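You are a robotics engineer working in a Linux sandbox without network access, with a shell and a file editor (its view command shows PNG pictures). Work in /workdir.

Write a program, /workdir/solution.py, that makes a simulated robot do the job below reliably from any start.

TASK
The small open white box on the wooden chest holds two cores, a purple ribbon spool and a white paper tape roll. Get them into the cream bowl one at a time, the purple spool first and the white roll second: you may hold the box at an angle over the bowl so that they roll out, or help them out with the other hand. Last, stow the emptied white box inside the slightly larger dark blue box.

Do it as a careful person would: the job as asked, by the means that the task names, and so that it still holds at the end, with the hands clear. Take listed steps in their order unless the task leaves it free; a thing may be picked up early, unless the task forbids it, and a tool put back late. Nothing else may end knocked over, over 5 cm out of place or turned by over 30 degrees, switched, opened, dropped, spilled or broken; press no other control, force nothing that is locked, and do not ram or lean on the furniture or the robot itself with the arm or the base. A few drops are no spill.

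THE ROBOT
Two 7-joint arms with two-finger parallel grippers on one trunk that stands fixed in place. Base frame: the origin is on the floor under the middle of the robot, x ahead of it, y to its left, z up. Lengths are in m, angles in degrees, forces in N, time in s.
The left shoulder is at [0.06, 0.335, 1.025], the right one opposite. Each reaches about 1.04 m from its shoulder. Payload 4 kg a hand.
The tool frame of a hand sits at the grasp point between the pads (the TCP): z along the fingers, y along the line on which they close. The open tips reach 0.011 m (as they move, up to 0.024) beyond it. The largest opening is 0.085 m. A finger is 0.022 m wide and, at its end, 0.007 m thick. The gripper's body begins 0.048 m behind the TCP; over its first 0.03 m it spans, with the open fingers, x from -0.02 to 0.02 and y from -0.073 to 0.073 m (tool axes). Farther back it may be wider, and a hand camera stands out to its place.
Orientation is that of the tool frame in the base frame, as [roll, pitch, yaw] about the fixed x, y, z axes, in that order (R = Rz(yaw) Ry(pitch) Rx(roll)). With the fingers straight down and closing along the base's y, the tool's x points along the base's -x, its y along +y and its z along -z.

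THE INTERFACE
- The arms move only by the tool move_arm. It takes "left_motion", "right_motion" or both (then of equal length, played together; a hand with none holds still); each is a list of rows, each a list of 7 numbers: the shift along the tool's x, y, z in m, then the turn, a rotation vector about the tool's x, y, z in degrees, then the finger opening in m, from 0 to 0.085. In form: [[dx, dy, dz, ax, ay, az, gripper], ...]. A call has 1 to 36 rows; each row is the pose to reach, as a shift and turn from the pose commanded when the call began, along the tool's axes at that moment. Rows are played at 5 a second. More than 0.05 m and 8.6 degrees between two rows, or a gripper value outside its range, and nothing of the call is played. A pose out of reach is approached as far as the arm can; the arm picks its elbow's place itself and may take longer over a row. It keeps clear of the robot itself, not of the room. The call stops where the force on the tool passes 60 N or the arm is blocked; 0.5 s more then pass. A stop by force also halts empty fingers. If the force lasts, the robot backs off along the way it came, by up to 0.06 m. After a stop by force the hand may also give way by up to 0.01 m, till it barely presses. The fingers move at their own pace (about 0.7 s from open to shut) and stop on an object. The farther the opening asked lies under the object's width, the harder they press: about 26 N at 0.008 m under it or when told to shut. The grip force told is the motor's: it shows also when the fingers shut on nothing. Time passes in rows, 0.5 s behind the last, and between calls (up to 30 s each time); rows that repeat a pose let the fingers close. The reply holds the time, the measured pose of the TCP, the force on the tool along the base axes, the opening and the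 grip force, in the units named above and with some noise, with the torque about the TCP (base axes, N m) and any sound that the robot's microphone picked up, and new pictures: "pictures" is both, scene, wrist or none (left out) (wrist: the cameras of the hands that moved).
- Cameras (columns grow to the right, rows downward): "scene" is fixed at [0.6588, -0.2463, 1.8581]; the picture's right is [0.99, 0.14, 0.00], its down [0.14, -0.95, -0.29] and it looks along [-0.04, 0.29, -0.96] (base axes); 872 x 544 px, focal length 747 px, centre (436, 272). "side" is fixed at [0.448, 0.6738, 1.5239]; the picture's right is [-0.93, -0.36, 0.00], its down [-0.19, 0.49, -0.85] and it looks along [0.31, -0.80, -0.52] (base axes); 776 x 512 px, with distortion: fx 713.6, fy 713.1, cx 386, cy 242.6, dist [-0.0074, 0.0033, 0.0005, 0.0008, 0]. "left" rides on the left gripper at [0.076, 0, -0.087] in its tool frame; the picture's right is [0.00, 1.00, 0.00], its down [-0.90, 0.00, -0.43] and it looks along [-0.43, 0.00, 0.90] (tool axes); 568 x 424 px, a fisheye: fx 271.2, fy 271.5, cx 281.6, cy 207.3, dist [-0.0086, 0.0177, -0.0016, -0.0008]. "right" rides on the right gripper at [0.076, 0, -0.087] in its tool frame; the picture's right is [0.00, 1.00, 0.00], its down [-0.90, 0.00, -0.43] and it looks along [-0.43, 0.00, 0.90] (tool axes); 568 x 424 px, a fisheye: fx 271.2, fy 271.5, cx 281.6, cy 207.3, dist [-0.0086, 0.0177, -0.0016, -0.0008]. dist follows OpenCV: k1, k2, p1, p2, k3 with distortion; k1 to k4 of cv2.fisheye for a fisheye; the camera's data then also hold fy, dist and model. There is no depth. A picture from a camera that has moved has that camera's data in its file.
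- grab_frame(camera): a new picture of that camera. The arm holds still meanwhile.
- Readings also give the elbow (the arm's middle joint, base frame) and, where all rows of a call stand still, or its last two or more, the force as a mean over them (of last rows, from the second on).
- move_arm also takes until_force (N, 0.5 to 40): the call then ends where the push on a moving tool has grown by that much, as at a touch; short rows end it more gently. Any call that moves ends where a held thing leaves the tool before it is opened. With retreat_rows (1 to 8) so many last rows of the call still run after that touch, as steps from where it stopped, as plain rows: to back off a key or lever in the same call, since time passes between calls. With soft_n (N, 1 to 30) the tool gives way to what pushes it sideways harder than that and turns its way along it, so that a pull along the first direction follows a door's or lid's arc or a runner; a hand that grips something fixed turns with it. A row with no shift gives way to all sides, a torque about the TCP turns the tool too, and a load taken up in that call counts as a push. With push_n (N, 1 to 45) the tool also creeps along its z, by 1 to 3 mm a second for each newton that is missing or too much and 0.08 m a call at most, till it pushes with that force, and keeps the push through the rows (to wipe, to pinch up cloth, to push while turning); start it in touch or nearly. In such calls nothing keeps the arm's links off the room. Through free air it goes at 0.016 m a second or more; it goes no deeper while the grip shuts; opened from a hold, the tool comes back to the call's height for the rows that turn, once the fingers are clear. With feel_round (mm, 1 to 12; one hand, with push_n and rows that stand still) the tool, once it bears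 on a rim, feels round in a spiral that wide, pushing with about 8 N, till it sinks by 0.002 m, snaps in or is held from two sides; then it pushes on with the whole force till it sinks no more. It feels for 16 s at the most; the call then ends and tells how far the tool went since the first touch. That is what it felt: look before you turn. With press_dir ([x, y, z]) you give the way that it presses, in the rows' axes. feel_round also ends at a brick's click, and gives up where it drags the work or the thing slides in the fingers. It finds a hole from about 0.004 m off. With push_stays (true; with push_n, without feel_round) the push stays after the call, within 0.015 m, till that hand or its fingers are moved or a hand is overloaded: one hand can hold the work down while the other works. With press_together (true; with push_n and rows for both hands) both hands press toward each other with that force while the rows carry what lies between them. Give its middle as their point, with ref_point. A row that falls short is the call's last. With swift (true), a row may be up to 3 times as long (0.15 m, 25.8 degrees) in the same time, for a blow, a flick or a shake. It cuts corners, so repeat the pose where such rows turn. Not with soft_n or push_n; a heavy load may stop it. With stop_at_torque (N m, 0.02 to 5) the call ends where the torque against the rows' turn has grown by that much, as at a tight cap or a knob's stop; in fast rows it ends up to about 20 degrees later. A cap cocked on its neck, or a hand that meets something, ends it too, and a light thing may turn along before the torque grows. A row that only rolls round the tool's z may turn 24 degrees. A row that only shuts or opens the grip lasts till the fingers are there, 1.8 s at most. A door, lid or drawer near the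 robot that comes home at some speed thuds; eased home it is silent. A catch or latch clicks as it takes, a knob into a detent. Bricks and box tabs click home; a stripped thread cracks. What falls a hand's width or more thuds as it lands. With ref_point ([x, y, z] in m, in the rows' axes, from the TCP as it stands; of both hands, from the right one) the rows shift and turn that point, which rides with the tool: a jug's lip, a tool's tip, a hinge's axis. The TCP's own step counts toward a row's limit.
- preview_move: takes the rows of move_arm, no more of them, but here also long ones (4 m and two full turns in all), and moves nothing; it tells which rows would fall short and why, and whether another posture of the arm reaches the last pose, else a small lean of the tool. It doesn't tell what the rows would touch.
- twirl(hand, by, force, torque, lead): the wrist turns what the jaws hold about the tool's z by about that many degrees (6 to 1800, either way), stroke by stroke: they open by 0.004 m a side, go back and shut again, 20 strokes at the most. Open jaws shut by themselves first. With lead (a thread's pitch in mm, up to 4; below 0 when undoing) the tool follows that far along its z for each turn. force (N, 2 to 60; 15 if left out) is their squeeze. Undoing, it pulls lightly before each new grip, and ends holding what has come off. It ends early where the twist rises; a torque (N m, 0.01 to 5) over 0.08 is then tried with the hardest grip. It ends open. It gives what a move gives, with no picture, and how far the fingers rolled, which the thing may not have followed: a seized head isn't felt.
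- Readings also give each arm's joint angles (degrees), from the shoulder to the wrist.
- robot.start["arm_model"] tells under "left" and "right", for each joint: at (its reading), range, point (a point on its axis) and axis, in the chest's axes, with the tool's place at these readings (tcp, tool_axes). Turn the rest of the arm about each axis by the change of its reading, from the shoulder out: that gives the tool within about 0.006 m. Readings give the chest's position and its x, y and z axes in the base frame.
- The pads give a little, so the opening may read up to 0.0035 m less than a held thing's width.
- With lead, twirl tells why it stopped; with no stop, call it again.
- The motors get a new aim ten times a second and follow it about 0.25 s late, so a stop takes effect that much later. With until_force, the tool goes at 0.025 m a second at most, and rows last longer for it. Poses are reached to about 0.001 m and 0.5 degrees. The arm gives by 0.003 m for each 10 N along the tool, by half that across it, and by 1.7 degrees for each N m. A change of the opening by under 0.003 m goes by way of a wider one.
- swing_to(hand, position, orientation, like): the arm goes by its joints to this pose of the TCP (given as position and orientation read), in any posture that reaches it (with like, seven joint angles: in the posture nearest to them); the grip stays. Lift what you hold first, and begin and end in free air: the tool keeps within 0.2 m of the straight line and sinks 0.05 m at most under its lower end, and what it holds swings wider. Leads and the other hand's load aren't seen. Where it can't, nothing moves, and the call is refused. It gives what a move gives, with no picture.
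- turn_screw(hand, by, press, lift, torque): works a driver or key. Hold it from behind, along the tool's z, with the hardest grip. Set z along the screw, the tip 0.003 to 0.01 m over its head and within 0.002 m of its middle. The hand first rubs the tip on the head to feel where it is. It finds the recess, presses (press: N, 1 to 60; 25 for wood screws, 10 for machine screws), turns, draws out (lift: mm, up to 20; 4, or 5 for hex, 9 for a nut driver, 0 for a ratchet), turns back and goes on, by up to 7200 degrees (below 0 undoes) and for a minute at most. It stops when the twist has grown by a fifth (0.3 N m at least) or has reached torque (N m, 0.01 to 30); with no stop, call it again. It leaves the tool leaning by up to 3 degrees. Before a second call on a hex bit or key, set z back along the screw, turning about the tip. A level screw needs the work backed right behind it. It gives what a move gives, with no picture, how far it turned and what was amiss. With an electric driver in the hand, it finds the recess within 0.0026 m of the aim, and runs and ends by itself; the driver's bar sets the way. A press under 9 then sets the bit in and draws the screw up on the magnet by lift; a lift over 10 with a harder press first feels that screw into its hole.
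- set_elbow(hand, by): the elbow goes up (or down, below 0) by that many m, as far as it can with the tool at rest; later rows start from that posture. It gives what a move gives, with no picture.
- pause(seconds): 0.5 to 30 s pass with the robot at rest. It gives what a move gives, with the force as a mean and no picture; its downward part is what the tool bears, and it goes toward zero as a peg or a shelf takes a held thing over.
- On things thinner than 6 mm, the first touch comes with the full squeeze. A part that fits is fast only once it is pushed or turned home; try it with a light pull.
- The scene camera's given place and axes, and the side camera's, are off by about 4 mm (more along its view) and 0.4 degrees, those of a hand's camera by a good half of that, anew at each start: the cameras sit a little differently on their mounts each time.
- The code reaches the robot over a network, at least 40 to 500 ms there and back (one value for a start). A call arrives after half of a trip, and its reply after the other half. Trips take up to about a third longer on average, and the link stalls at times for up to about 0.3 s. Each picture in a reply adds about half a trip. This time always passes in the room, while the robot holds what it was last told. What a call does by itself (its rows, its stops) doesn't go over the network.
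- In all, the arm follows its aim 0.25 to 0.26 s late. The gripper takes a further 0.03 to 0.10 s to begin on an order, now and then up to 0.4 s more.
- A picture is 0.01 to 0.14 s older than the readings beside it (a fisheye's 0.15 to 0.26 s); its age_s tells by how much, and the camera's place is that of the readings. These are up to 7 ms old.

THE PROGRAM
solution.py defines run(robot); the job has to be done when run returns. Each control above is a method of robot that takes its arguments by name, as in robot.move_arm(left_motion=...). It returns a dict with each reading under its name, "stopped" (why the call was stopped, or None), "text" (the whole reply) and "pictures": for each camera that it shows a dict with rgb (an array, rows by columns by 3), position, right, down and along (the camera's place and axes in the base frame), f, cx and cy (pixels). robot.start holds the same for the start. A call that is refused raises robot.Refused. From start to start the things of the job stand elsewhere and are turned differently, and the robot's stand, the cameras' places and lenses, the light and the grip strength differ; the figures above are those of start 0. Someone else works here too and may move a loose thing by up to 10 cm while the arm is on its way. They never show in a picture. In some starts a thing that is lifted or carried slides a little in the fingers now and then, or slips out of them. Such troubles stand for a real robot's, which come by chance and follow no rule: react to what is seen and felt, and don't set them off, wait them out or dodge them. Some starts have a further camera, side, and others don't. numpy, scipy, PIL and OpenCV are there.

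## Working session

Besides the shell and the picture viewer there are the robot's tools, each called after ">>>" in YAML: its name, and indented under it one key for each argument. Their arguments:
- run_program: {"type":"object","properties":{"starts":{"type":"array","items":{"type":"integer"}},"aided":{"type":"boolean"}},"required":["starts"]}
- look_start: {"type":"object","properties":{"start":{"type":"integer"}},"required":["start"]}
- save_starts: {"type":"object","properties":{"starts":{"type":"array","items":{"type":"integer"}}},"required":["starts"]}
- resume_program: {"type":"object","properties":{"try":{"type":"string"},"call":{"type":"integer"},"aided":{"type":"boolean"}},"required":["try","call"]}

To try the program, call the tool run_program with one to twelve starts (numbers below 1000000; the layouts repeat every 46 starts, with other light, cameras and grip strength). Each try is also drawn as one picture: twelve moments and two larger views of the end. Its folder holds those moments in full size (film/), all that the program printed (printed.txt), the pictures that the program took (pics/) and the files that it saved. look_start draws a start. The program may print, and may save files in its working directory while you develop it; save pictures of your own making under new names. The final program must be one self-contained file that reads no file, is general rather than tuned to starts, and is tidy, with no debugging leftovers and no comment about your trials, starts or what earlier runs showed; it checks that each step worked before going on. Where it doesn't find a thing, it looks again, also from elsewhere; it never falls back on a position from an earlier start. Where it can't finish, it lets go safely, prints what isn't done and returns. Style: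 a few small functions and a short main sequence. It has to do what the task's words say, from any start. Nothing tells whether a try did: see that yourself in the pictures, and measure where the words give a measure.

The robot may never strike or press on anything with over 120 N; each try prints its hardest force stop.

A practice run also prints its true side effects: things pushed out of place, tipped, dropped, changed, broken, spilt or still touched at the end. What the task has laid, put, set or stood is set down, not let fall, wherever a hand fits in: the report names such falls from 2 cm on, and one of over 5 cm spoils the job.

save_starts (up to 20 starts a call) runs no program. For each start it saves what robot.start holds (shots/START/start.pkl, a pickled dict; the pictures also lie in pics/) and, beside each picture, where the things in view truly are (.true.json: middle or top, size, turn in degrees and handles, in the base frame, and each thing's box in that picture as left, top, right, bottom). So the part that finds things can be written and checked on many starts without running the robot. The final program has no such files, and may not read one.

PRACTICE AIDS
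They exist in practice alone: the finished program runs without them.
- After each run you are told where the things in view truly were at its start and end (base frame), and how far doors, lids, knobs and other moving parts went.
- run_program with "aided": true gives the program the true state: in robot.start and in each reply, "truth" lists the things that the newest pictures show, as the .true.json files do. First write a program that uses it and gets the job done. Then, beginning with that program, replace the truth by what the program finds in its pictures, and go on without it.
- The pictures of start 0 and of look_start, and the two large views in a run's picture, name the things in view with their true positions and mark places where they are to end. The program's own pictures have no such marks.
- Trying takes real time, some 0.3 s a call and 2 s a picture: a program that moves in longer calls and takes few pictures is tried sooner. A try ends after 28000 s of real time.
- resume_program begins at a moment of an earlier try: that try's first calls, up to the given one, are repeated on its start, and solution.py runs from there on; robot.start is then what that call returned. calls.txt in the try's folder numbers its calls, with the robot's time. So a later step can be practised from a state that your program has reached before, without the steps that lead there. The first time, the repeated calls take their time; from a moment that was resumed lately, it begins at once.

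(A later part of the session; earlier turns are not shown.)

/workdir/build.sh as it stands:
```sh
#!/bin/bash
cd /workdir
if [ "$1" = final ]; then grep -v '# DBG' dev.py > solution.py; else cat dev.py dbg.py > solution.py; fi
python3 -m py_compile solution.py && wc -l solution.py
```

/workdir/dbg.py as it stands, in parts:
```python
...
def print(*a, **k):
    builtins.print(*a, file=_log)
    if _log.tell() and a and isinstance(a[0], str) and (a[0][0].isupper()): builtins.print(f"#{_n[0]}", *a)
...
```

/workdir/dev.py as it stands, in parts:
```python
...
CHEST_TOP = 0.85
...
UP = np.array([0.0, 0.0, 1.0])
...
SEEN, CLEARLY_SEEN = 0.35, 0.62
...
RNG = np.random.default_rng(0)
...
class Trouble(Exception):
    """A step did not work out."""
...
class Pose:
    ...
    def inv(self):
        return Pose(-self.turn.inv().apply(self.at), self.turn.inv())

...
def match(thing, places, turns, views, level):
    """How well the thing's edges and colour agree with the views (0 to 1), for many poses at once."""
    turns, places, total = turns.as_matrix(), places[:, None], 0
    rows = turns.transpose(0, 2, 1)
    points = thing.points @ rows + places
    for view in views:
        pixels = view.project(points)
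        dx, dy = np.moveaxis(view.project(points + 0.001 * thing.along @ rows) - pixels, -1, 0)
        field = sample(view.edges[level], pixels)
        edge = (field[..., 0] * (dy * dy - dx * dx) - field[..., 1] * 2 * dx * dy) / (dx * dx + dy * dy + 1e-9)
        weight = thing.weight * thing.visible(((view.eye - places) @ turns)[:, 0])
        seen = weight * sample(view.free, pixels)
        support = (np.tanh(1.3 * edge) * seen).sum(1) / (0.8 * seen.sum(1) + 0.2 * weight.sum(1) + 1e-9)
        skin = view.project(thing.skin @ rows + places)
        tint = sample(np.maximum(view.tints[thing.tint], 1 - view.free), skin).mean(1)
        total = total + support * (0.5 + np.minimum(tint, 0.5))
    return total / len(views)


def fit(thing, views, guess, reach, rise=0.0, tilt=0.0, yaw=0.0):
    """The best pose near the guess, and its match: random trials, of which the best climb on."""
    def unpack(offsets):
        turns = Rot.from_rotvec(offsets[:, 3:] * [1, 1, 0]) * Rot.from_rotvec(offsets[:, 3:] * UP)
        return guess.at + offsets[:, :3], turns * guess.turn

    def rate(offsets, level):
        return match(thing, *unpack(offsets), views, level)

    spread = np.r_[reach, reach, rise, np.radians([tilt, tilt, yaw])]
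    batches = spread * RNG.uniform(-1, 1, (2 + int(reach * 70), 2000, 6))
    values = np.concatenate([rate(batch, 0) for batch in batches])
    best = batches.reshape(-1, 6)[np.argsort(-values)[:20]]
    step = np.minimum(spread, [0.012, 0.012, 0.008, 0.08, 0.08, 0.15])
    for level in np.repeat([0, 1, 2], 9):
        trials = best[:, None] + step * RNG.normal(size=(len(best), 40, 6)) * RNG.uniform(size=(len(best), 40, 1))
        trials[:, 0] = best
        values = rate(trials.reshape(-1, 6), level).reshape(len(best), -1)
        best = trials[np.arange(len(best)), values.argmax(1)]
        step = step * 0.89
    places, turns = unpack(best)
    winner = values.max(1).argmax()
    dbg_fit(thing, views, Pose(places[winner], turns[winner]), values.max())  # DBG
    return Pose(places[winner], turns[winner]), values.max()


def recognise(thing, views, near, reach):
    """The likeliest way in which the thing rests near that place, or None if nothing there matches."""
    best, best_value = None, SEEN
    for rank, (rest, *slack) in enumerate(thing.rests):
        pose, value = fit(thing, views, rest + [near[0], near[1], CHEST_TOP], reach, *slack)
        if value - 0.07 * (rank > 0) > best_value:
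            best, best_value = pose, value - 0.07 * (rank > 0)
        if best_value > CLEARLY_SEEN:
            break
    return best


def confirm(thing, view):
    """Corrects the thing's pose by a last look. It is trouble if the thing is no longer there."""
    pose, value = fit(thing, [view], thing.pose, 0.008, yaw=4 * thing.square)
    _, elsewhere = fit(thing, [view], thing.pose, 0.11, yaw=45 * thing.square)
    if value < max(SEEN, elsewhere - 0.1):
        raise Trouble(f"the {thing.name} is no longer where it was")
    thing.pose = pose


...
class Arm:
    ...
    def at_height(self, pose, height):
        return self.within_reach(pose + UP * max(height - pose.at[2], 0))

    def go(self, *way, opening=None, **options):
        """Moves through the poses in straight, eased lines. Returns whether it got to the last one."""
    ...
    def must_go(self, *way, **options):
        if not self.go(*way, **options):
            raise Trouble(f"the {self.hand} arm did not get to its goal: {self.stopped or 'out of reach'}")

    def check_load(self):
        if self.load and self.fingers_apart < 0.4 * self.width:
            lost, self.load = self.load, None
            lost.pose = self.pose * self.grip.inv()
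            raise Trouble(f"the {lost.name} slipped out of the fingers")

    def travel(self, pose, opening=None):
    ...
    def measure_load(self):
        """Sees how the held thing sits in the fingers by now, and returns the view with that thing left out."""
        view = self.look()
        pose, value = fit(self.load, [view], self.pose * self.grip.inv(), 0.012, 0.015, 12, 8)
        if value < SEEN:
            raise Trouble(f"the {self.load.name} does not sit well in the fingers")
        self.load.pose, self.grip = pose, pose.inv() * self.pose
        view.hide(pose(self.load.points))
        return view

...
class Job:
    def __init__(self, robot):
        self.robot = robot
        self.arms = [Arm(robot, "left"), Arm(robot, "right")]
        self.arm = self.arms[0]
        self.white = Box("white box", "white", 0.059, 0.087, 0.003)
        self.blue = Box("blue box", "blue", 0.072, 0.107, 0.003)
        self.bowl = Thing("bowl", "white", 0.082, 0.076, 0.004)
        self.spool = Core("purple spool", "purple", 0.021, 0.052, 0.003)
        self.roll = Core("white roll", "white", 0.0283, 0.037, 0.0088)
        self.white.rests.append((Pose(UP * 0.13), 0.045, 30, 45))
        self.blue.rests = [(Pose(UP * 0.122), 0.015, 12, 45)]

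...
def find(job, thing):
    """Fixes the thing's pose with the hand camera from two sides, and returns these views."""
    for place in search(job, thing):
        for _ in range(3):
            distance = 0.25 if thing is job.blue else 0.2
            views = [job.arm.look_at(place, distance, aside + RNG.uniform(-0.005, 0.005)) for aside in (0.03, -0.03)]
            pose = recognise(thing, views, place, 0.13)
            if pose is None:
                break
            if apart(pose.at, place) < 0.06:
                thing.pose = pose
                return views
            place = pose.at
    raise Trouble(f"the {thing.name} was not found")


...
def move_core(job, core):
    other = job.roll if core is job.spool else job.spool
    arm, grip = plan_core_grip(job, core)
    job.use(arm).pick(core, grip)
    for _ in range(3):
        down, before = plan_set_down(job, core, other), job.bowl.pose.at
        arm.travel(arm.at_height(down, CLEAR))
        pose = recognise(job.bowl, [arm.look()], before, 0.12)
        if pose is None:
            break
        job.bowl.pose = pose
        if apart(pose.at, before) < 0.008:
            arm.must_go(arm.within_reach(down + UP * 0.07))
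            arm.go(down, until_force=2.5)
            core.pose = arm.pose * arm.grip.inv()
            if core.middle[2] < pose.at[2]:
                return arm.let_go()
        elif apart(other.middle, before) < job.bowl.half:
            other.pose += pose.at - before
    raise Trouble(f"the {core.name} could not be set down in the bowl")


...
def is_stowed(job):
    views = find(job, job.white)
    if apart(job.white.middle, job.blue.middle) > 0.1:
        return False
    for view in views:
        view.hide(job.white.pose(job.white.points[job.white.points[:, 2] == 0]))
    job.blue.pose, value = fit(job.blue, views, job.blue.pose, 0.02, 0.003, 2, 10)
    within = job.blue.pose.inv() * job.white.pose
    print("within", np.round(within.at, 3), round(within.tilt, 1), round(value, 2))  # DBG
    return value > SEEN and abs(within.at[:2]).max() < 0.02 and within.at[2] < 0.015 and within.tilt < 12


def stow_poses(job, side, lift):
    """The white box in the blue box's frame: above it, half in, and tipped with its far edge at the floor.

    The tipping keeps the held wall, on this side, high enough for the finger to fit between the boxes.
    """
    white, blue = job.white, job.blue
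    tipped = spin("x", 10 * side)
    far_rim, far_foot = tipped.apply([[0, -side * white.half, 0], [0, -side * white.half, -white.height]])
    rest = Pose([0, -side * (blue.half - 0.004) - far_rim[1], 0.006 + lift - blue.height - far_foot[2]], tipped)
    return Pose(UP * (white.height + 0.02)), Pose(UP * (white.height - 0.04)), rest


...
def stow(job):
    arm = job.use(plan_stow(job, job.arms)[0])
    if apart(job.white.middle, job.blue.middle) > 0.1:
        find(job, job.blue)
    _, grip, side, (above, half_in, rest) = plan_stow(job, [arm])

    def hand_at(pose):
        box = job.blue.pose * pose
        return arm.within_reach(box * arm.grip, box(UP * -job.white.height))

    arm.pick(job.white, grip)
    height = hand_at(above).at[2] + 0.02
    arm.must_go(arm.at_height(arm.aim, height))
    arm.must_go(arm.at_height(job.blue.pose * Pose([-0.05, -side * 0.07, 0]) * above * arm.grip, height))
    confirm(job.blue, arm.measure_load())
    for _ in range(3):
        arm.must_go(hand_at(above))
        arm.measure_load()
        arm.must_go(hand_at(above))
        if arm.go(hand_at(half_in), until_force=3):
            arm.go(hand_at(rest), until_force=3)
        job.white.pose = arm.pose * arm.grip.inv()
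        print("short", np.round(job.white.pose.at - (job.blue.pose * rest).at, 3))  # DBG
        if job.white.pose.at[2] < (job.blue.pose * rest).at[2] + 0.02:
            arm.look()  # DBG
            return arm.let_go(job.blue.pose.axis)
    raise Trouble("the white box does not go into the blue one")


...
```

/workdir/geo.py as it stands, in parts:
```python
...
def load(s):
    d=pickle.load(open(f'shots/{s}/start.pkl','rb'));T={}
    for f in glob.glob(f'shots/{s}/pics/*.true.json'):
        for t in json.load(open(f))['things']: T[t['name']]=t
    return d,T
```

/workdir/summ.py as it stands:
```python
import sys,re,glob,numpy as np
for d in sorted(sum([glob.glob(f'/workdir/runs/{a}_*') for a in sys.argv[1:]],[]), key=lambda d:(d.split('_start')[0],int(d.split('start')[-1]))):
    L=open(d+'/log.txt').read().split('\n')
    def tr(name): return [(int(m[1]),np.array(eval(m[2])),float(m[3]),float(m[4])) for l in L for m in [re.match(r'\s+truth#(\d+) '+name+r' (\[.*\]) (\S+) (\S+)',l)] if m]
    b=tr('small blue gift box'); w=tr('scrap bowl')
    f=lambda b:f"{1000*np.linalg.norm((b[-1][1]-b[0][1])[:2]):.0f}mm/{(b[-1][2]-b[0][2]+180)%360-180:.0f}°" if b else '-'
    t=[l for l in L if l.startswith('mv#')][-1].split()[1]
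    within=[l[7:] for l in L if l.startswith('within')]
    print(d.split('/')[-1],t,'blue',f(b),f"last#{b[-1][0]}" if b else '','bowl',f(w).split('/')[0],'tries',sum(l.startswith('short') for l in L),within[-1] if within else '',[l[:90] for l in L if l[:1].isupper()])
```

```bash
cd /workdir; python3 - <<'E'
s=open('dev.py').read()
def rep(a,b,n=1):
    global s
    assert s.count(a)==n,(a,s.count(a))
    s=s.replace(a,b)
rep('''    return total / len(views)
''','''    return total / len(views) * (points[..., 2].min(1) > CHEST_TOP - 0.01)
''')
rep('''def fit(thing, views, guess, reach, rise=0.0, tilt=0.0, yaw=0.0):
    """The best pose near the guess, and its match: random trials, of which the best climb on."""
    def unpack(offsets):
        turns = Rot.from_rotvec(offsets[:, 3:] * [1, 1, 0]) * Rot.from_rotvec(offsets[:, 3:] * UP)
        return guess.at + offsets[:, :3], turns * guess.turn
''','''def fit(thing, views, guess, shift, turn, axes=Rot.identity()):
    """The best pose within this shift and turn of the guess, and its match: random trials, of which the best climb on."""
    def unpack(offsets):
        tilts, yaws = (Rot.from_rotvec(axes.apply(offsets[:, 3:] * part)) for part in (1 - UP, UP))
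        return guess.at + axes.apply(offsets[:, :3]), tilts * yaws * guess.turn
''')
rep('''    spread = np.r_[reach, reach, rise, np.radians([tilt, tilt, yaw])]
    batches = spread * RNG.uniform(-1, 1, (2 + int(reach * 70), 2000, 6))
''','''    spread = np.r_[shift, np.radians(turn)]
    batches = spread * RNG.uniform(-1, 1, (2 + int(shift[0] * 70), 2000, 6))
''')
rep('''        trials[:, 0] = best
''','''        trials[:, 0] = best
        trials = np.clip(trials, -1.3 * spread, 1.3 * spread)
''')
rep('''    for rank, (rest, *slack) in enumerate(thing.rests):
        pose, value = fit(thing, views, rest + [near[0], near[1], CHEST_TOP], reach, *slack)
''','''    for rank, (rest, rise, tilt, yaw) in enumerate(thing.rests):
        pose, value = fit(thing, views, rest + [near[0], near[1], CHEST_TOP], (reach, reach, rise), (tilt, tilt, yaw))
''')
rep('''    pose, value = fit(thing, [view], thing.pose, 0.008, yaw=4 * thing.square)
    _, elsewhere = fit(thing, [view], thing.pose, 0.11, yaw=45 * thing.square)
''','''    pose, value = fit(thing, [view], thing.pose, (0.01, 0.01, 0), (0, 0, 5 * thing.square))
    _, elsewhere = fit(thing, [view], thing.pose, (0.11, 0.11, 0), (0, 0, 45 * thing.square))
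''')
rep('''        pose, value = fit(self.load, [view], self.pose * self.grip.inv(), 0.012, 0.015, 12, 8)
''','''        pose, value = fit(self.load, [view], self.pose * self.grip.inv(), (0.02, 0.003, 0.02), (1.5, 15, 1.5), self.pose.turn)
''')
rep('''        if self.load and self.fingers_apart < 0.4 * self.width:
            lost, self.load = self.load, None
            lost.pose = self.pose * self.grip.inv()
            raise Trouble(f"the {lost.name} slipped out of the fingers")
''','''        """Keeps track of where the held thing is, and of whether it is still held."""
        if self.load:
            self.load.pose = self.pose * self.grip.inv()
            if self.fingers_apart < 0.4 * self.width:
                lost, self.load = self.load, None
                raise Trouble(f"the {lost.name} slipped out of the fingers")
''')
rep("fit(self.load, [view], self.pose * self.grip.inv(), (0.02","fit(self.load, [view], self.load.pose, (0.02")
rep('''            core.pose = arm.pose * arm.grip.inv()
''','')
rep("self.blue.rests = [(Pose(UP * 0.122), 0.015, 12, 45)]","self.blue.rests = [(Pose(UP * 0.12), 0.015, 13, 45)]")
rep('''    job.blue.pose, value = fit(job.blue, views, job.blue.pose, 0.02, 0.003, 2, 10)
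    within = job.blue.pose.inv() * job.white.pose
    print("within", np.round(within.at, 3), round(within.tilt, 1), round(value, 2))  # DBG
    return value > SEEN and abs(within.at[:2]).max() < 0.02 and within.at[2] < 0.015 and within.tilt < 12
''','''    blue = recognise(job.blue, views, job.white.middle, 0.05)
    if blue is None:
        return False
    job.blue.pose, within = blue, blue.inv() * job.white.pose
    print("within", np.round(within.at, 3), round(within.tilt, 1))  # DBG
    return abs(within.at[:2]).max() < 0.025 and within.at[2] < 0.015 and within.tilt < 14
''')
rep('''    """The white box in the blue box's frame: above it, half in, and tipped with its far edge at the floor.

    The tipping keeps the held wall, on this side, high enough for the finger to fit between the boxes.
''','''    """The white box in the blue box's frame: above it, half in, and tipped with its far edge at the floor.

    It keeps to the far wall, and the held wall, on this side, stays high, so that the finger fits between the boxes.
''')
rep("return Pose(UP * (white.height + 0.02)), Pose(UP * (white.height - 0.04)), rest","return Pose([0, side * 0.003, white.height + 0.02]), Pose([0, -side * 0.008, white.height - 0.045]), rest")
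rep('''    arm.must_go(arm.at_height(arm.aim, height))
    arm.must_go(arm.at_height(job.blue.pose * Pose([-0.05, -side * 0.07, 0]) * above * arm.grip, height))
    confirm(job.blue, arm.measure_load())
    for _ in range(3):
        arm.must_go(hand_at(above))
        arm.measure_load()
        arm.must_go(hand_at(above))
        if arm.go(hand_at(half_in), until_force=3):
            arm.go(hand_at(rest), until_force=3)
        job.white.pose = arm.pose * arm.grip.inv()
''','''    for _ in range(3):
        beside = job.blue.pose * Pose([-0.05, -side * 0.07, 0]) * above * arm.grip
        arm.must_go(arm.at_height(arm.aim, height), arm.at_height(beside, height))
        confirm(job.blue, arm.measure_load())
        arm.must_go(hand_at(above))
        arm.measure_load()
        arm.must_go(hand_at(above))
        arm.go(hand_at(half_in), hand_at(rest), hand_at(rest + UP * -0.012), until_force=3)
''')
open('dev.py','w').write(s)
E
./build.sh; sed -n '/^def stow(job)/,/^# ---/p' dev.py
```

```text
791 solution.py
def stow(job):
    arm = job.use(plan_stow(job, job.arms)[0])
    if apart(job.white.middle, job.blue.middle) > 0.1:
        find(job, job.blue)
    _, grip, side, (above, half_in, rest) = plan_stow(job, [arm])

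    def hand_at(pose):
        box = job.blue.pose * pose
        return arm.within_reach(box * arm.grip, box(UP * -job.white.height))

    arm.pick(job.white, grip)
    height = hand_at(above).at[2] + 0.02
    for _ in range(3):
        beside = job.blue.pose * Pose([-0.05, -side * 0.07, 0]) * above * arm.grip
        arm.must_go(arm.at_height(arm.aim, height), arm.at_height(beside, height))
        confirm(job.blue, arm.measure_load())
        arm.must_go(hand_at(above))
        arm.measure_load()
        arm.must_go(hand_at(above))
        arm.go(hand_at(half_in), hand_at(rest), hand_at(rest + UP * -0.012), until_force=3)
        print("short", np.round(job.white.pose.at - (job.blue.pose * rest).at, 3))  # DBG
        if job.white.pose.at[2] < (job.blue.pose * rest).at[2] + 0.02:
            arm.look()  # DBG
            return arm.let_go(job.blue.pose.axis)
    raise Trouble("the white box does not go into the blue one")


# ---------------------------------------------------------------- the job
```

>>> run_program:
  starts: [28,29,30,31,32,33,34,35,57,62,73,55]
  aided: true

```text
start 28: the program ran to its end; ended at 189 s after 80 calls; force stops 0; side effects: none; picture: runs/018_start28/film.png
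truly, at the start (base frame, m): purple ribbon spool middle [0.667, 0.177, 0.88], turned 180.0 degrees; scrap bowl middle [0.652, -0.04, 0.888], turned 87.0 degrees; white tape roll middle [0.618, 0.128, 0.872], turned 180.0 degrees; small white gift box middle [0.64, 0.15, 0.894], turned 180.0 degrees; small blue gift box middle [0.854, -0.012, 0.907], turned -170.0 degrees
truly, at the end (base frame, m): purple ribbon spool middle [0.669, -0.058, 0.88], turned 121.0 degrees; scrap bowl middle [0.649, -0.039, 0.888], turned 87.0 degrees; white tape roll middle [0.626, -0.028, 0.872], turned 115.0 degrees; small white gift box middle [0.846, -0.008, 0.908], turned -167.0 degrees; small blue gift box middle [0.855, -0.013, 0.911], turned -167.0 degrees; heat press power key middle [0.618, 0.35, 0.88], slid to -0.0 (shut 0.0, open 0.002); red wrapping cloth middle [0.705, -0.302, 0.863], its own corners [[0.544, -0.135, 0.862], [0.54, -0.44, 0.866], [0.846, -0.457, 0.864], [0.852, -0.152, 0.863]], 100% lying open; felted pressing board middle [0.703, -0.3, 0.856], turned -90.0 degrees
truly, parts that move: heat press power key slides from 0 (shut) to 2 (open) mm: -0 at the start, -0 to -0 on the way, -0 at the end; top paper chest drawer slides from 0 (shut) to 453 (open) mm: 0 at the start, 0 to 0 on the way, 0 at the end; heat press lid turns from 0 (shut) to 55 (open) degrees: 54.9 at the start, 54.9 to 54.9 on the way, 54.9 at the end; second paper chest drawer slides from 0 (shut) to 453 (open) mm: 0 at the start, 0 to 0 on the way, 0 at the end; iron heat dial turns from 0 (shut) to 270 (open) degrees: 0 at the start, 0 to 0 on the way, 0 at the end
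#80 Done.

start 29: the program ran to its end; ended at 235 s after 80 calls; force stops 0; side effects: none; picture: runs/018_start29/film.png
truly, at the start (base frame, m): purple ribbon spool middle [0.667, 0.077, 0.88], turned 180.0 degrees; scrap bowl middle [0.64, -0.14, 0.888], turned -180.0 degrees; white tape roll middle [0.618, 0.028, 0.872], turned 180.0 degrees; small white gift box middle [0.64, 0.05, 0.894], turned 180.0 degrees; small blue gift box middle [0.91, -0.061, 0.908], turned -62.0 degrees; heat press power key middle [0.617, 0.25, 0.88], slid to -0.0 (shut 0.0, open 0.002)
truly, at the end (base frame, m): purple ribbon spool middle [0.667, -0.156, 0.88], turned -129.0 degrees; scrap bowl middle [0.64, -0.14, 0.888], turned -180.0 degrees; white tape roll middle [0.623, -0.131, 0.883], turned -121.0 degrees; small white gift box middle [0.915, -0.063, 0.911], turned -157.0 degrees; small blue gift box middle [0.916, -0.057, 0.909], turned -64.0 degrees; heat press power key middle [0.617, 0.25, 0.88], slid to -0.0 (shut 0.0, open 0.002); red wrapping cloth middle [0.705, -0.402, 0.863], its own corners [[0.544, -0.235, 0.862], [0.54, -0.539, 0.866], [0.847, -0.556, 0.864], [0.852, -0.252, 0.863]], 100% lying open; felted pressing board middle [0.703, -0.4, 0.856], turned -90.0 degrees
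truly, parts that move: heat press power key slides from 0 (shut) to 2 (open) mm: -0 at the start, -0 to -0 on the way, -0 at the end; top paper chest drawer slides from 0 (shut) to 453 (open) mm: 0 at the start, 0 to 0 on the way, 0 at the end; heat press lid turns from 0 (shut) to 55 (open) degrees: 54.9 at the start, 54.9 to 54.9 on the way, 54.9 at the end; second paper chest drawer slides from 0 (shut) to 453 (open) mm: 0 at the start, 0 to 0 on the way, 0 at the end; iron heat dial turns from 0 (shut) to 270 (open) degrees: 0 at the start, 0 to 0 on the way, 0 at the end
#80 Done.

start 30: the program ran to its end; ended at 193 s after 79 calls; force stops 0; side effects: none; picture: runs/018_start30/film.png
truly, at the start (base frame, m): purple ribbon spool middle [0.667, 0.127, 0.88], turned 180.0 degrees; scrap bowl middle [0.64, -0.09, 0.888], turned 180.0 degrees; white tape roll middle [0.618, 0.078, 0.872], turned 180.0 degrees; small white gift box middle [0.64, 0.1, 0.894], turned 180.0 degrees; small blue gift box middle [0.911, -0.012, 0.908], turned 150.0 degrees; heat press power key middle [0.618, 0.3, 0.88], slid to -0.0 (shut 0.0, open 0.002); red wrapping cloth middle [0.705, -0.352, 0.863], its own corners [[0.544, -0.185, 0.862], [0.54, -0.49, 0.866], [0.846, -0.507, 0.864], [0.852, -0.202, 0.863]], 100% lying open; felted pressing board middle [0.703, -0.35, 0.856], turned -90.0 degrees
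truly, at the end (base frame, m): purple ribbon spool middle [0.66, -0.113, 0.88], turned 108.0 degrees; scrap bowl middle [0.64, -0.09, 0.888], turned 180.0 degrees; white tape roll middle [0.619, -0.078, 0.872], turned 148.0 degrees; small white gift box middle [0.913, -0.007, 0.904], turned 143.0 degrees; small blue gift box middle [0.91, -0.013, 0.904], turned 143.0 degrees; heat press power key middle [0.618, 0.3, 0.88], slid to -0.0 (shut 0.0, open 0.002); red wrapping cloth middle [0.705, -0.352, 0.863], its own corners [[0.544, -0.185, 0.862], [0.54, -0.49, 0.866], [0.846, -0.507, 0.864], [0.852, -0.202, 0.863]], 100% lying open; felted pressing board middle [0.703, -0.35, 0.856], turned -90.0 degrees
truly, parts that move: heat press power key slides from 0 (shut) to 2 (open) mm: -0 at the start, -0 to -0 on the way, -0 at the end; top paper chest drawer slides from 0 (shut) to 453 (open) mm: 0 at the start, 0 to 0 on the way, 0 at the end; heat press lid turns from 0 (shut) to 55 (open) degrees: 54.9 at the start, 54.9 to 54.9 on the way, 54.9 at the end; second paper chest drawer slides from 0 (shut) to 453 (open) mm: 0 at the start, 0 to 0 on the way, 0 at the end; iron heat dial turns from 0 (shut) to 270 (open) degrees: 0 at the start, 0 to 0 on the way, 0 at the end
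#79 Done.

start 31: the program ran to its end; ended at 198 s after 80 calls; force stops 0; side effects: none; picture: runs/018_start31/film.png
truly, at the start (base frame, m): purple ribbon spool middle [0.667, 0.127, 0.88], turned 180.0 degrees; scrap bowl middle [0.64, -0.09, 0.888], turned 180.0 degrees; white tape roll middle [0.618, 0.078, 0.872], turned 180.0 degrees; small white gift box middle [0.64, 0.1, 0.894], turned 180.0 degrees; small blue gift box middle [0.852, -0.03, 0.921], turned -63.0 degrees; heat press power key middle [0.618, 0.3, 0.88], slid to -0.0 (shut 0.0, open 0.002)
truly, at the end (base frame, m): purple ribbon spool middle [0.669, -0.106, 0.88], turned -150.0 degrees; scrap bowl middle [0.641, -0.091, 0.888], turned 180.0 degrees; white tape roll middle [0.631, -0.074, 0.872], turned 148.0 degrees; small white gift box middle [0.846, -0.03, 0.914], turned -152.0 degrees; small blue gift box middle [0.852, -0.03, 0.916], turned -64.0 degrees; heat press power key middle [0.618, 0.3, 0.88], slid to -0.0 (shut 0.0, open 0.002); red wrapping cloth middle [0.705, -0.352, 0.863], its own corners [[0.544, -0.185, 0.862], [0.54, -0.49, 0.866], [0.846, -0.507, 0.864], [0.852, -0.202, 0.863]], 100% lying open; felted pressing board middle [0.703, -0.35, 0.856], turned -90.0 degrees
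truly, parts that move: heat press power key slides from 0 (shut) to 2 (open) mm: -0 at the start, -0 to -0 on the way, -0 at the end; top paper chest drawer slides from 0 (shut) to 453 (open) mm: 0 at the start, 0 to 0 on the way, 0 at the end; heat press lid turns from 0 (shut) to 55 (open) degrees: 54.9 at the start, 54.9 to 54.9 on the way, 54.9 at the end; second paper chest drawer slides from 0 (shut) to 453 (open) mm: 0 at the start, 0 to 0 on the way, 0 at the end; iron heat dial turns from 0 (shut) to 270 (open) degrees: 0 at the start, 0 to 0 on the way, 0 at the end
#80 Done.

start 32: the program ran to its end; ended at 216 s after 82 calls; force stops 0; side effects: none; picture: runs/018_start32/film.png
truly, at the start (base frame, m): purple ribbon spool middle [0.717, 0.127, 0.88], turned 180.0 degrees; scrap bowl middle [0.69, -0.09, 0.888], turned 180.0 degrees; white tape roll middle [0.668, 0.078, 0.872], turned 180.0 degrees; small white gift box middle [0.69, 0.1, 0.894], turned 180.0 degrees; small blue gift box middle [0.903, 0.044, 0.907], turned 111.0 degrees
truly, at the end (base frame, m): purple ribbon spool middle [0.717, -0.078, 0.88], turned 150.0 degrees; scrap bowl middle [0.69, -0.09, 0.888], turned 180.0 degrees; white tape roll middle [0.681, -0.114, 0.872], turned -129.0 degrees; small white gift box middle [0.901, 0.047, 0.905], turned -159.0 degrees; small blue gift box middle [0.906, 0.044, 0.904], turned 110.0 degrees; heat press power key middle [0.668, 0.3, 0.88], slid to -0.0 (shut 0.0, open 0.002)
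truly, parts that move: heat press power key slides from 0 (shut) to 2 (open) mm: -0 at the start, -0 to -0 on the way, -0 at the end; top paper chest drawer slides from 0 (shut) to 453 (open) mm: 0 at the start, 0 to 0 on the way, 0 at the end; heat press lid turns from 0 (shut) to 55 (open) degrees: 54.9 at the start, 54.9 to 54.9 on the way, 54.9 at the end; second paper chest drawer slides from 0 (shut) to 453 (open) mm: 0 at the start, 0 to 0 on the way, 0 at the end
#82 Done.

start 33: the program ran to its end; ended at 209 s after 80 calls; force stops 0; side effects: none; picture: runs/018_start33/film.png
truly, at the start (base frame, m): purple ribbon spool middle [0.667, 0.077, 0.88], turned 180.0 degrees; scrap bowl middle [0.64, -0.14, 0.888], turned 180.0 degrees; white tape roll middle [0.618, 0.028, 0.872], turned 180.0 degrees; small white gift box middle [0.64, 0.05, 0.894], turned 180.0 degrees; small blue gift box middle [0.856, -0.122, 0.909], turned 68.0 degrees; heat press power key middle [0.618, 0.25, 0.88], slid to -0.0 (shut 0.0, open 0.002)
truly, at the end (base frame, m): purple ribbon spool middle [0.657, -0.164, 0.88], turned -153.0 degrees; scrap bowl middle [0.64, -0.14, 0.888], turned 180.0 degrees; white tape roll middle [0.639, -0.121, 0.883], turned -179.0 degrees; small white gift box middle [0.85, -0.119, 0.902], turned 158.0 degrees; small blue gift box middle [0.853, -0.123, 0.904], turned 68.0 degrees; heat press power key middle [0.618, 0.25, 0.88], slid to -0.0 (shut 0.0, open 0.002); red wrapping cloth middle [0.705, -0.402, 0.863], its own corners [[0.544, -0.235, 0.862], [0.54, -0.54, 0.866], [0.846, -0.557, 0.864], [0.852, -0.252, 0.863]], 100% lying open; felted pressing board middle [0.703, -0.4, 0.856], turned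 -90.0 degrees
truly, parts that move: heat press power key slides from 0 (shut) to 2 (open) mm: -0 at the start, -0 to -0 on the way, -0 at the end; top paper chest drawer slides from 0 (shut) to 453 (open) mm: 0 at the start, 0 to 0 on the way, 0 at the end; heat press lid turns from 0 (shut) to 55 (open) degrees: 54.9 at the start, 54.9 to 54.9 on the way, 54.9 at the end; second paper chest drawer slides from 0 (shut) to 453 (open) mm: 0 at the start, 0 to 0 on the way, 0 at the end; iron heat dial turns from 0 (shut) to 270 (open) degrees: 0 at the start, 0 to 0 on the way, 0 at the end
#80 Done.

start 34: the program ran to its end; ended at 195 s after 79 calls; force stops 0; side effects: none; picture: runs/018_start34/film.png
truly, at the start (base frame, m): purple ribbon spool middle [0.667, 0.127, 0.88], turned 180.0 degrees; scrap bowl middle [0.663, -0.067, 0.888], turned 87.0 degrees; white tape roll middle [0.618, 0.078, 0.872], turned 180.0 degrees; small white gift box middle [0.64, 0.1, 0.894], turned 180.0 degrees; small blue gift box middle [0.899, 0.033, 0.905], turned 12.0 degrees; heat press power key middle [0.618, 0.3, 0.88], slid to -0.0 (shut 0.0, open 0.002)
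truly, at the end (base frame, m): purple ribbon spool middle [0.676, -0.082, 0.88], turned -114.0 degrees; scrap bowl middle [0.652, -0.066, 0.888], turned 87.0 degrees; white tape roll middle [0.627, -0.064, 0.872], turned -170.0 degrees; small white gift box middle [0.89, 0.03, 0.914], turned -168.0 degrees; small blue gift box middle [0.894, 0.033, 0.904], turned 13.0 degrees; heat press power key middle [0.618, 0.3, 0.88], slid to -0.0 (shut 0.0, open 0.002); red wrapping cloth middle [0.705, -0.352, 0.863], its own corners [[0.544, -0.185, 0.862], [0.54, -0.49, 0.866], [0.846, -0.507, 0.864], [0.852, -0.202, 0.863]], 100% lying open; felted pressing board middle [0.703, -0.35, 0.856], turned -90.0 degrees
truly, parts that move: heat press power key slides from 0 (shut) to 2 (open) mm: -0 at the start, -0 to -0 on the way, -0 at the end; top paper chest drawer slides from 0 (shut) to 453 (open) mm: 0 at the start, 0 to 0 on the way, 0 at the end; heat press lid turns from 0 (shut) to 55 (open) degrees: 54.9 at the start, 54.9 to 54.9 on the way, 54.9 at the end; second paper chest drawer slides from 0 (shut) to 453 (open) mm: 0 at the start, 0 to 0 on the way, 0 at the end
#79 Done.

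start 35: the program ran to its end; ended at 190 s after 79 calls; force stops 0; side effects: none; picture: runs/018_start35/film.png
truly, at the start (base frame, m): purple ribbon spool middle [0.667, 0.177, 0.88], turned 180.0 degrees; scrap bowl middle [0.64, -0.04, 0.888], turned 180.0 degrees; white tape roll middle [0.618, 0.128, 0.872], turned 180.0 degrees; small white gift box middle [0.64, 0.15, 0.894], turned 180.0 degrees; small blue gift box middle [0.943, 0.08, 0.912], turned 52.0 degrees; heat press power key middle [0.618, 0.35, 0.88], slid to -0.0 (shut 0.0, open 0.002)
truly, at the end (base frame, m): purple ribbon spool middle [0.655, -0.055, 0.88], turned 118.0 degrees; scrap bowl middle [0.636, -0.038, 0.888], turned 179.0 degrees; white tape roll middle [0.614, -0.025, 0.872], turned 112.0 degrees; small white gift box middle [0.938, 0.083, 0.916], turned 146.0 degrees; small blue gift box middle [0.942, 0.077, 0.912], turned 55.0 degrees; heat press power key middle [0.618, 0.35, 0.88], slid to -0.0 (shut 0.0, open 0.002); red wrapping cloth middle [0.705, -0.302, 0.863], its own corners [[0.544, -0.135, 0.862], [0.54, -0.44, 0.866], [0.846, -0.457, 0.864], [0.852, -0.152, 0.863]], 100% lying open; felted pressing board middle [0.703, -0.3, 0.856], turned -90.0 degrees
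truly, parts that move: heat press power key slides from 0 (shut) to 2 (open) mm: -0 at the start, -0 to -0 on the way, -0 at the end; top paper chest drawer slides from 0 (shut) to 453 (open) mm: 0 at the start, 0 to 0 on the way, 0 at the end; heat press lid turns from 0 (shut) to 55 (open) degrees: 54.9 at the start, 54.9 to 54.9 on the way, 54.9 at the end; second paper chest drawer slides from 0 (shut) to 453 (open) mm: 0 at the start, 0 to 0 on the way, 0 at the end
#79 Done.

start 57: the program ran to its end; ended at 192 s after 79 calls; force stops 0; side effects: none; picture: runs/018_start57/film.png
truly, at the start (base frame, m): purple ribbon spool middle [0.667, 0.177, 0.88], turned 180.0 degrees; scrap bowl middle [0.623, -0.035, 0.888], turned 5.0 degrees; white tape roll middle [0.618, 0.128, 0.872], turned 180.0 degrees; small white gift box middle [0.64, 0.15, 0.894], turned 180.0 degrees; small blue gift box middle [0.949, 0.018, 0.908], turned 144.0 degrees; heat press power key middle [0.618, 0.35, 0.88], slid to -0.0 (shut 0.0, open 0.002)
truly, at the end (base frame, m): purple ribbon spool middle [0.639, -0.049, 0.88], turned -116.0 degrees; scrap bowl middle [0.618, -0.033, 0.888], turned 5.0 degrees; white tape roll middle [0.596, -0.02, 0.872], turned 156.0 degrees; small white gift box middle [0.934, 0.025, 0.919], turned 156.0 degrees; small blue gift box middle [0.926, 0.019, 0.916], turned 155.0 degrees; heat press power key middle [0.618, 0.35, 0.88], slid to -0.0 (shut 0.0, open 0.002); red wrapping cloth middle [0.705, -0.302, 0.863], its own corners [[0.544, -0.135, 0.862], [0.54, -0.44, 0.866], [0.846, -0.457, 0.864], [0.852, -0.152, 0.863]], 100% lying open; felted pressing board middle [0.703, -0.3, 0.856], turned -90.0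 degrees
truly, parts that move: heat press power key slides from 0 (shut) to 2 (open) mm: -0 at the start, -0 to -0 on the way, -0 at the end; top paper chest drawer slides from 0 (shut) to 453 (open) mm: 0 at the start, 0 to 0 on the way, 0 at the end; heat press lid turns from 0 (shut) to 55 (open) degrees: 54.9 at the start, 54.9 to 54.9 on the way, 54.9 at the end; second paper chest drawer slides from 0 (shut) to 453 (open) mm: 0 at the start, 0 to 0 on the way, 0 at the end; iron heat dial turns from 0 (shut) to 270 (open) degrees: 0 at the start, 0 to 0 on the way, 0 at the end
#79 Done.

start 62: the program ran to its end; ended at 195 s after 79 calls; force stops 0; side effects: none; picture: runs/018_start62/film.png
truly, at the start (base frame, m): purple ribbon spool middle [0.717, 0.177, 0.88], turned 180.0 degrees; scrap bowl middle [0.69, -0.04, 0.888], turned 180.0 degrees; white tape roll middle [0.668, 0.128, 0.872], turned 180.0 degrees; small white gift box middle [0.69, 0.15, 0.894], turned 180.0 degrees; small blue gift box middle [0.893, 0.089, 0.908], turned 98.0 degrees; heat press power key middle [0.668, 0.35, 0.88], slid to -0.0 (shut 0.0, open 0.002)
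truly, at the end (base frame, m): purple ribbon spool middle [0.716, -0.058, 0.88], turned -127.0 degrees; scrap bowl middle [0.69, -0.04, 0.888], turned 180.0 degrees; white tape roll middle [0.678, -0.023, 0.872], turned -149.0 degrees; small white gift box middle [0.887, 0.084, 0.902], turned -170.0 degrees; small blue gift box middle [0.892, 0.09, 0.903], turned 100.0 degrees; heat press power key middle [0.668, 0.35, 0.88], slid to -0.0 (shut 0.0, open 0.002)
truly, parts that move: heat press power key slides from 0 (shut) to 2 (open) mm: -0 at the start, -0 to -0 on the way, -0 at the end; top paper chest drawer slides from 0 (shut) to 453 (open) mm: 0 at the start, 0 to 0 on the way, 0 at the end; heat press lid turns from 0 (shut) to 55 (open) degrees: 54.9 at the start, 54.9 to 54.9 on the way, 54.9 at the end; second paper chest drawer slides from 0 (shut) to 453 (open) mm: 0 at the start, 0 to 0 on the way, 0 at the end
#79 Done.

start 73: the program ran to its end; ended at 200 s after 80 calls; force stops 0; side effects: none; picture: runs/018_start73/film.png
truly, at the start (base frame, m): purple ribbon spool middle [0.667, 0.127, 0.88], turned 180.0 degrees; scrap bowl middle [0.62, -0.081, 0.888], turned -84.0 degrees; white tape roll middle [0.618, 0.078, 0.872], turned 180.0 degrees; small white gift box middle [0.64, 0.1, 0.894], turned 180.0 degrees; small blue gift box middle [0.947, -0.035, 0.905], turned 40.0 degrees; heat press power key middle [0.618, 0.3, 0.88], slid to -0.0 (shut 0.0, open 0.002)
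truly, at the end (base frame, m): purple ribbon spool middle [0.644, -0.096, 0.88], turned -127.0 degrees; scrap bowl middle [0.62, -0.081, 0.888], turned -84.0 degrees; white tape roll middle [0.595, -0.075, 0.872], turned -174.0 degrees; small white gift box middle [0.951, -0.037, 0.91], turned -138.0 degrees; small blue gift box middle [0.946, -0.035, 0.908], turned 43.0 degrees; heat press power key middle [0.618, 0.3, 0.88], slid to -0.0 (shut 0.0, open 0.002); red wrapping cloth middle [0.705, -0.352, 0.863], its own corners [[0.544, -0.185, 0.862], [0.54, -0.49, 0.866], [0.846, -0.507, 0.864], [0.852, -0.202, 0.863]], 100% lying open; felted pressing board middle [0.703, -0.35, 0.856], turned -90.0 degrees
truly, parts that move: heat press power key slides from 0 (shut) to 2 (open) mm: -0 at the start, -0 to -0 on the way, -0 at the end; top paper chest drawer slides from 0 (shut) to 453 (open) mm: 0 at the start, 0 to 0 on the way, 0 at the end; heat press lid turns from 0 (shut) to 55 (open) degrees: 54.9 at the start, 54.9 to 54.9 on the way, 54.9 at the end; second paper chest drawer slides from 0 (shut) to 453 (open) mm: 0 at the start, 0 to 0 on the way, 0 at the end; iron heat dial turns from 0 (shut) to 270 (open) degrees: 0 at the start, 0 to 0 on the way, 0 at the end
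#80 Done.

start 55: the program ran to its end; ended at 198 s after 80 calls; force stops 0; side effects: none; picture: runs/018_start55/film.png
truly, at the start (base frame, m): purple ribbon spool middle [0.667, 0.127, 0.88], turned 180.0 degrees; scrap bowl middle [0.64, -0.09, 0.888], turned 180.0 degrees; white tape roll middle [0.618, 0.078, 0.872], turned 180.0 degrees; small white gift box middle [0.64, 0.1, 0.894], turned 180.0 degrees; small blue gift box middle [0.891, -0.074, 0.91], turned 106.0 degrees; heat press power key middle [0.618, 0.3, 0.88], slid to -0.0 (shut 0.0, open 0.002)
truly, at the end (base frame, m): purple ribbon spool middle [0.657, -0.107, 0.88], turned 116.0 degrees; scrap bowl middle [0.638, -0.088, 0.888], turned 179.0 degrees; white tape roll middle [0.617, -0.075, 0.872], turned 107.0 degrees; small white gift box middle [0.885, -0.067, 0.904], turned -165.0 degrees; small blue gift box middle [0.89, -0.073, 0.904], turned 104.0 degrees; heat press power key middle [0.618, 0.3, 0.88], slid to -0.0 (shut 0.0, open 0.002); red wrapping cloth middle [0.705, -0.352, 0.863], its own corners [[0.544, -0.185, 0.862], [0.54, -0.49, 0.866], [0.846, -0.507, 0.864], [0.852, -0.202, 0.863]], 100% lying open; felted pressing board middle [0.703, -0.35, 0.856], turned -90.0 degrees
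truly, parts that move: heat press power key slides from 0 (shut) to 2 (open) mm: -0 at the start, -0 to -0 on the way, -0 at the end; top paper chest drawer slides from 0 (shut) to 453 (open) mm: 0 at the start, 0 to 0 on the way, 0 at the end; heat press lid turns from 0 (shut) to 55 (open) degrees: 54.9 at the start, 54.9 to 54.9 on the way, 54.9 at the end; second paper chest drawer slides from 0 (shut) to 453 (open) mm: 0 at the start, 0 to 0 on the way, 0 at the end; iron heat dial turns from 0 (shut) to 270 (open) degrees: 0 at the start, 0 to 0 on the way, 0 at the end
#80 Done.
```

```bash
cd /workdir; python3 summ.py 018
```

```text
018_start28 t180.0 blue 2mm/0° last#68 bowl 0mm tries 1 [-0.007  0.005 -0.004] 2.5 ['Done.']
018_start29 t223.3 blue 7mm/-2° last#72 bowl 0mm tries 1 [-0.004 -0.004 -0.005] 2.3 ['Done.']
018_start30 t183.4 blue 3mm/-4° last#69 bowl 0mm tries 1 [-0.001  0.006 -0.007] 0.4 ['Done.']
018_start31 t188.5 blue 4mm/2° last#68 bowl 0mm tries 1 [-0.008  0.004 -0.009] 4.0 ['Done.']
018_start32 t206.4 blue 0mm/0° last#1 bowl 0mm tries 1 [-0.007  0.01  -0.007] 10.3 ['Done.']
018_start33 t199.2 blue 3mm/2° last#70 bowl 0mm tries 1 [-0.007  0.001 -0.007] 3.5 ['Done.']
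018_start34 t184.9 blue 5mm/1° last#69 bowl 8mm tries 1 [-0.007 -0.01   0.004] 5.3 ['Done.']
018_start35 t180.7 blue 3mm/3° last#69 bowl 4mm tries 1 [-0.009  0.003 -0.005] 4.7 ['Done.']
018_start55 t188.9 blue 4mm/1° last#68 bowl 0mm tries 1 [-0.005  0.007  0.001] 4.7 ['Done.']
018_start57 t182.4 blue 23mm/11° last#73 bowl 6mm tries 1 [0.001 0.002 0.002] 1.0 ['Done.']
018_start62 t185.4 blue 0mm/0° last#1 bowl 0mm tries 1 [-0.009 -0.005 -0.009] 5.2 ['Done.']
018_start73 t190.5 blue 2mm/3° last#70 bowl 0mm tries 1 [ 0.001 -0.007 -0.005] 3.4 ['Done.']
```

```bash
cd /workdir; for s in 29 33; do echo == $s; cut -c1-175 runs/018_start$s/log.txt | sed -n '/^mv#39/,/^mv#5[0-2]/p'; done; echo == 57; cut -c1-150 runs/018_start57/log.txt | sed -n '/^mv#66/,$p' | grep -v "fit#"
```

```text
== 29
mv#39 t120.4 l [0.636 0.043 1.014] e[ 0  0 -1] 0.2 F[0.8, 0.1, -0.3] o0.0116 g35.3 j4:30 
    truth#40 white tape roll [0.611, -0.137, 0.994] -169.0 18
mv#40 t123.0 l [ 0.62  -0.116  1.015] e[-1  0  0] 0.4 F[-0.4, 0.0, -0.1] o0.0116 g35.6 j4:43 
  fit#41 move_core/recognise bowl v0.64 [ 0.644 -0.141  0.888] tilt 0.0 yaw 0 err [ 4 -1  0] tilt* 0
    truth#42 white tape roll [0.613, -0.136, 0.956] -168.0 18
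mv#42 t125.8 l [ 0.622 -0.114  0.976] e[ 1  2 -1] 0.2 F[-0.3, 0.1, -1.3] o0.0116 g35.9 j4:50 
    truth#43 white tape roll [0.613, -0.138, 0.915] -168.0 18
mv#43 t128.8 l [ 0.622 -0.116  0.935] e[ 0  0 28] 0.3 F[0.2, -0.7, -0.1] o0.0116 g35.5 j4:54 2.5 stopped in row 3 (left hand): the force on the tool changed by as much as was 
    truth#44 purple ribbon spool [0.675, -0.161, 0.884] -129.0 15
    truth#44 white tape roll [0.638, -0.137, 0.887] -161.0 68
mv#44 t130.6 l [ 0.622 -0.116  0.936] e[0 0 1] 0.1 F[0.1, 0.2, 0.7] o0.0185 g0.1 j4:54 
    truth#45 purple ribbon spool [0.667, -0.156, 0.88] -129.0 0
    truth#45 white tape roll [0.623, -0.131, 0.883] -121.0 90
mv#45 t133.0 l [ 0.613 -0.108  1.017] e[0 1 2] 0.1 F[0.3, 0.3, -0.9] o0.0185 g0.1 j4:47 
mv#46 t134.5 l [ 0.609 -0.097  1.032] e[-1  1  1] 0.5 F[-1.1, 0.2, 0.2] o0.0852 g0.0 j4:51 
mv#48 t137.1 l [ 0.573 -0.14   1.032] e[-1  0  1] 0.3 F[0.3, -0.3, 0.7] o0.0852 g0.1 j4:52 
  fit#49 find/recognise white roll v0.41 [ 0.672 -0.16   0.872] tilt 0.0 yaw 0 err [ 49 -29 -10] tilt* 90
  fit#49 find/recognise white roll v0.78 [ 0.627 -0.133  0.883] tilt 89.7 yaw 60 err [ 4 -2  0] tilt* 90
  fit#49 notice/recognise bowl v0.75 [ 0.644 -0.142  0.888] tilt 0.0 yaw 0 err [ 4 -2  0] tilt* 0
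  fit#49 notice/recognise purple spool v0.56 [ 0.671 -0.158  0.88 ] tilt 0.0 yaw 0 err [ 4 -2  0] tilt* 0
  fit#49 notice/recognise purple spool v0.50 [ 0.684 -0.165  0.882] tilt 108.4 yaw -37 err [17 -9  2] tilt* 0
  fit#49 notice/recognise purple spool v0.61 [ 0.677 -0.159  0.876] tilt 14.1 yaw 0 err [10 -3 -4] tilt* 0
mv#50 t153.4 l [0.639 0.085 1.032] e[1 0 1] 0.4 F[0.9, -1.0, -0.4] o0.0852 g0.0 j4:70 
== 33
mv#39 t105.0 l [0.632 0.041 1.016] e[-1  1  1] 0.1 F[-0.9, -0.4, -0.4] o0.0115 g25.7 j4:31 
    truth#40 white tape roll [0.63, -0.115, 0.988] 162.0 18
mv#40 t107.3 l [ 0.645 -0.102  1.014] e[ 1 -1  0] 0.3 F[-0.2, -0.1, -1.2] o0.0115 g26.0 j4:38 
  fit#41 move_core/recognise bowl v0.66 [ 0.639 -0.143  0.888] tilt 0.0 yaw 0 err [-1 -3  0] tilt* 0
    truth#42 white tape roll [0.63, -0.115, 0.956] 162.0 18
mv#42 t109.3 l [ 0.645 -0.102  0.983] e[ 1  0 -1] 0.4 F[0.2, -0.1, -1.1] o0.0115 g25.9 j4:45 
    truth#43 white tape roll [0.63, -0.115, 0.916] 162.0 18
mv#43 t112.0 l [ 0.645 -0.102  0.942] e[ 1  0 28] 0.3 F[0.0, -0.5, -0.8] o0.0115 g25.4 j4:50 2.5 stopped in row 3 (left hand): the force on the tool changed by as much as was 
    truth#44 purple ribbon spool [0.657, -0.164, 0.88] -153.0 0
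    truth#44 white tape roll [0.639, -0.121, 0.883] -179.0 90
mv#44 t113.4 l [ 0.644 -0.102  0.944] e[-1  0  1] 0.1 F[0.0, -0.1, -0.2] o0.0174 g0.1 j4:50 
mv#45 t115.5 l [ 0.634 -0.096  1.015] e[-2 -1  0] 0.1 F[0.9, 0.1, 0.0] o0.0174 g0.1 j4:44 
mv#46 t117.7 l [ 0.629 -0.068  1.029] e[ 0  2 -1] 0.4 F[0.7, -0.2, 0.2] o0.0852 g0.0 j4:53 
mv#48 t119.6 l [ 0.592 -0.115  1.03 ] e[ 1  2 -1] 0.1 F[-0.7, -0.9, -0.1] o0.0852 g0.1 j4:53 
  fit#49 find/recognise white roll v0.36 [ 0.66  -0.172  0.872] tilt 0.0 yaw 0 err [ 21 -51 -10] tilt* 90
  fit#49 find/recognise white roll v0.67 [ 0.638 -0.125  0.886] tilt 90.6 yaw -176 err [-1 -4  3] tilt* 90
  fit#49 find/recognise white roll v0.43 [ 0.656 -0.169  0.884] tilt 9.0 yaw 0 err [ 17 -48   1] tilt* 90
  fit#49 notice/recognise bowl v0.68 [ 0.64  -0.143  0.888] tilt 0.0 yaw 0 err [ 0 -3  0] tilt* 0
  fit#49 notice/recognise purple spool v0.52 [ 0.656 -0.167  0.88 ] tilt 0.0 yaw 0 err [-1 -3  0] tilt* 0
  fit#49 notice/recognise purple spool v0.48 [ 0.663 -0.178  0.883] tilt 99.5 yaw 6 err [  6 -14   3] tilt* 0
  fit#49 notice/recognise purple spool v0.56 [ 0.66  -0.174  0.883] tilt 21.0 yaw 2 err [  3 -10   3] tilt* 0
mv#50 t138.1 l [0.633 0.086 1.03 ] e[-1  2 -1] 0.2 F[0.8, 0.0, -0.7] o0.0852 g0.0 j4:72 
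== 57
mv#66 t161.2 l [ 0.907 -0.029  1.06 ] e[ 0 -1 -1] 0.4 F[0.0, -0.6, -0.3] o0.0027 g32.2 j4:27 
    truth#67 small white gift box [0.949, 0.021, 0.914] 144.0 9
mv#67 t166.5 l [ 0.916 -0.018  0.958] e[-2 -1 10] 0.4 F[-1.8, -1.4, 1.1] o0.0027 g32.5 j4:33 3 stopped in row 9 (left hand): the force on the tool cha
short [-0.001 -0.001 -0.001]
    truth#69 small blue gift box [0.946, 0.019, 0.906] 144.0 2
mv#69 t168.0 l [ 0.916 -0.018  0.958] e[0 0 0] 0.3 F[0.2, 0.0, -0.1] o0.0066 g0.0 j4:32 
    truth#70 small white gift box [0.949, 0.029, 0.907] 150.0 2
    truth#70 small blue gift box [0.947, 0.025, 0.905] 150.0 2
mv#70 t169.8 l [ 0.916 -0.018  1.016] e[1 0 1] 0.2 F[0.6, 1.3, -0.5] o0.0066 g0.1 j4:24 
    truth#71 small white gift box [0.94, 0.031, 0.908] 158.0 3
    truth#71 small blue gift box [0.937, 0.028, 0.906] 158.0 2
mv#71 t171.6 l [0.91  0.074 1.014] e[2 1 0] 0.5 F[-1.0, 0.6, -0.2] o0.0851 g0.2 j4:31 
    truth#72 small white gift box [0.944, 0.032, 0.907] 156.0 2
    truth#72 small blue gift box [0.941, 0.03, 0.905] 156.0 1
    truth#73 small white gift box [0.934, 0.025, 0.919] 156.0 6
    truth#73 small blue gift box [0.926, 0.019, 0.916] 155.0 5
mv#73 t173.4 l [0.888 0.014 1.014] e[0 1 1] 0.6 F[-0.3, -0.9, 1.0] o0.0851 g0.0 j4:32 
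within [0.001 0.002 0.002] 1.0
mv#75 t182.4 l [0.381 0.302 1.15 ] e[1 0 0] 0.2 F[-0.7, -0.1, -0.6] o0.0851 g0.0 j4:102 
Done.
```

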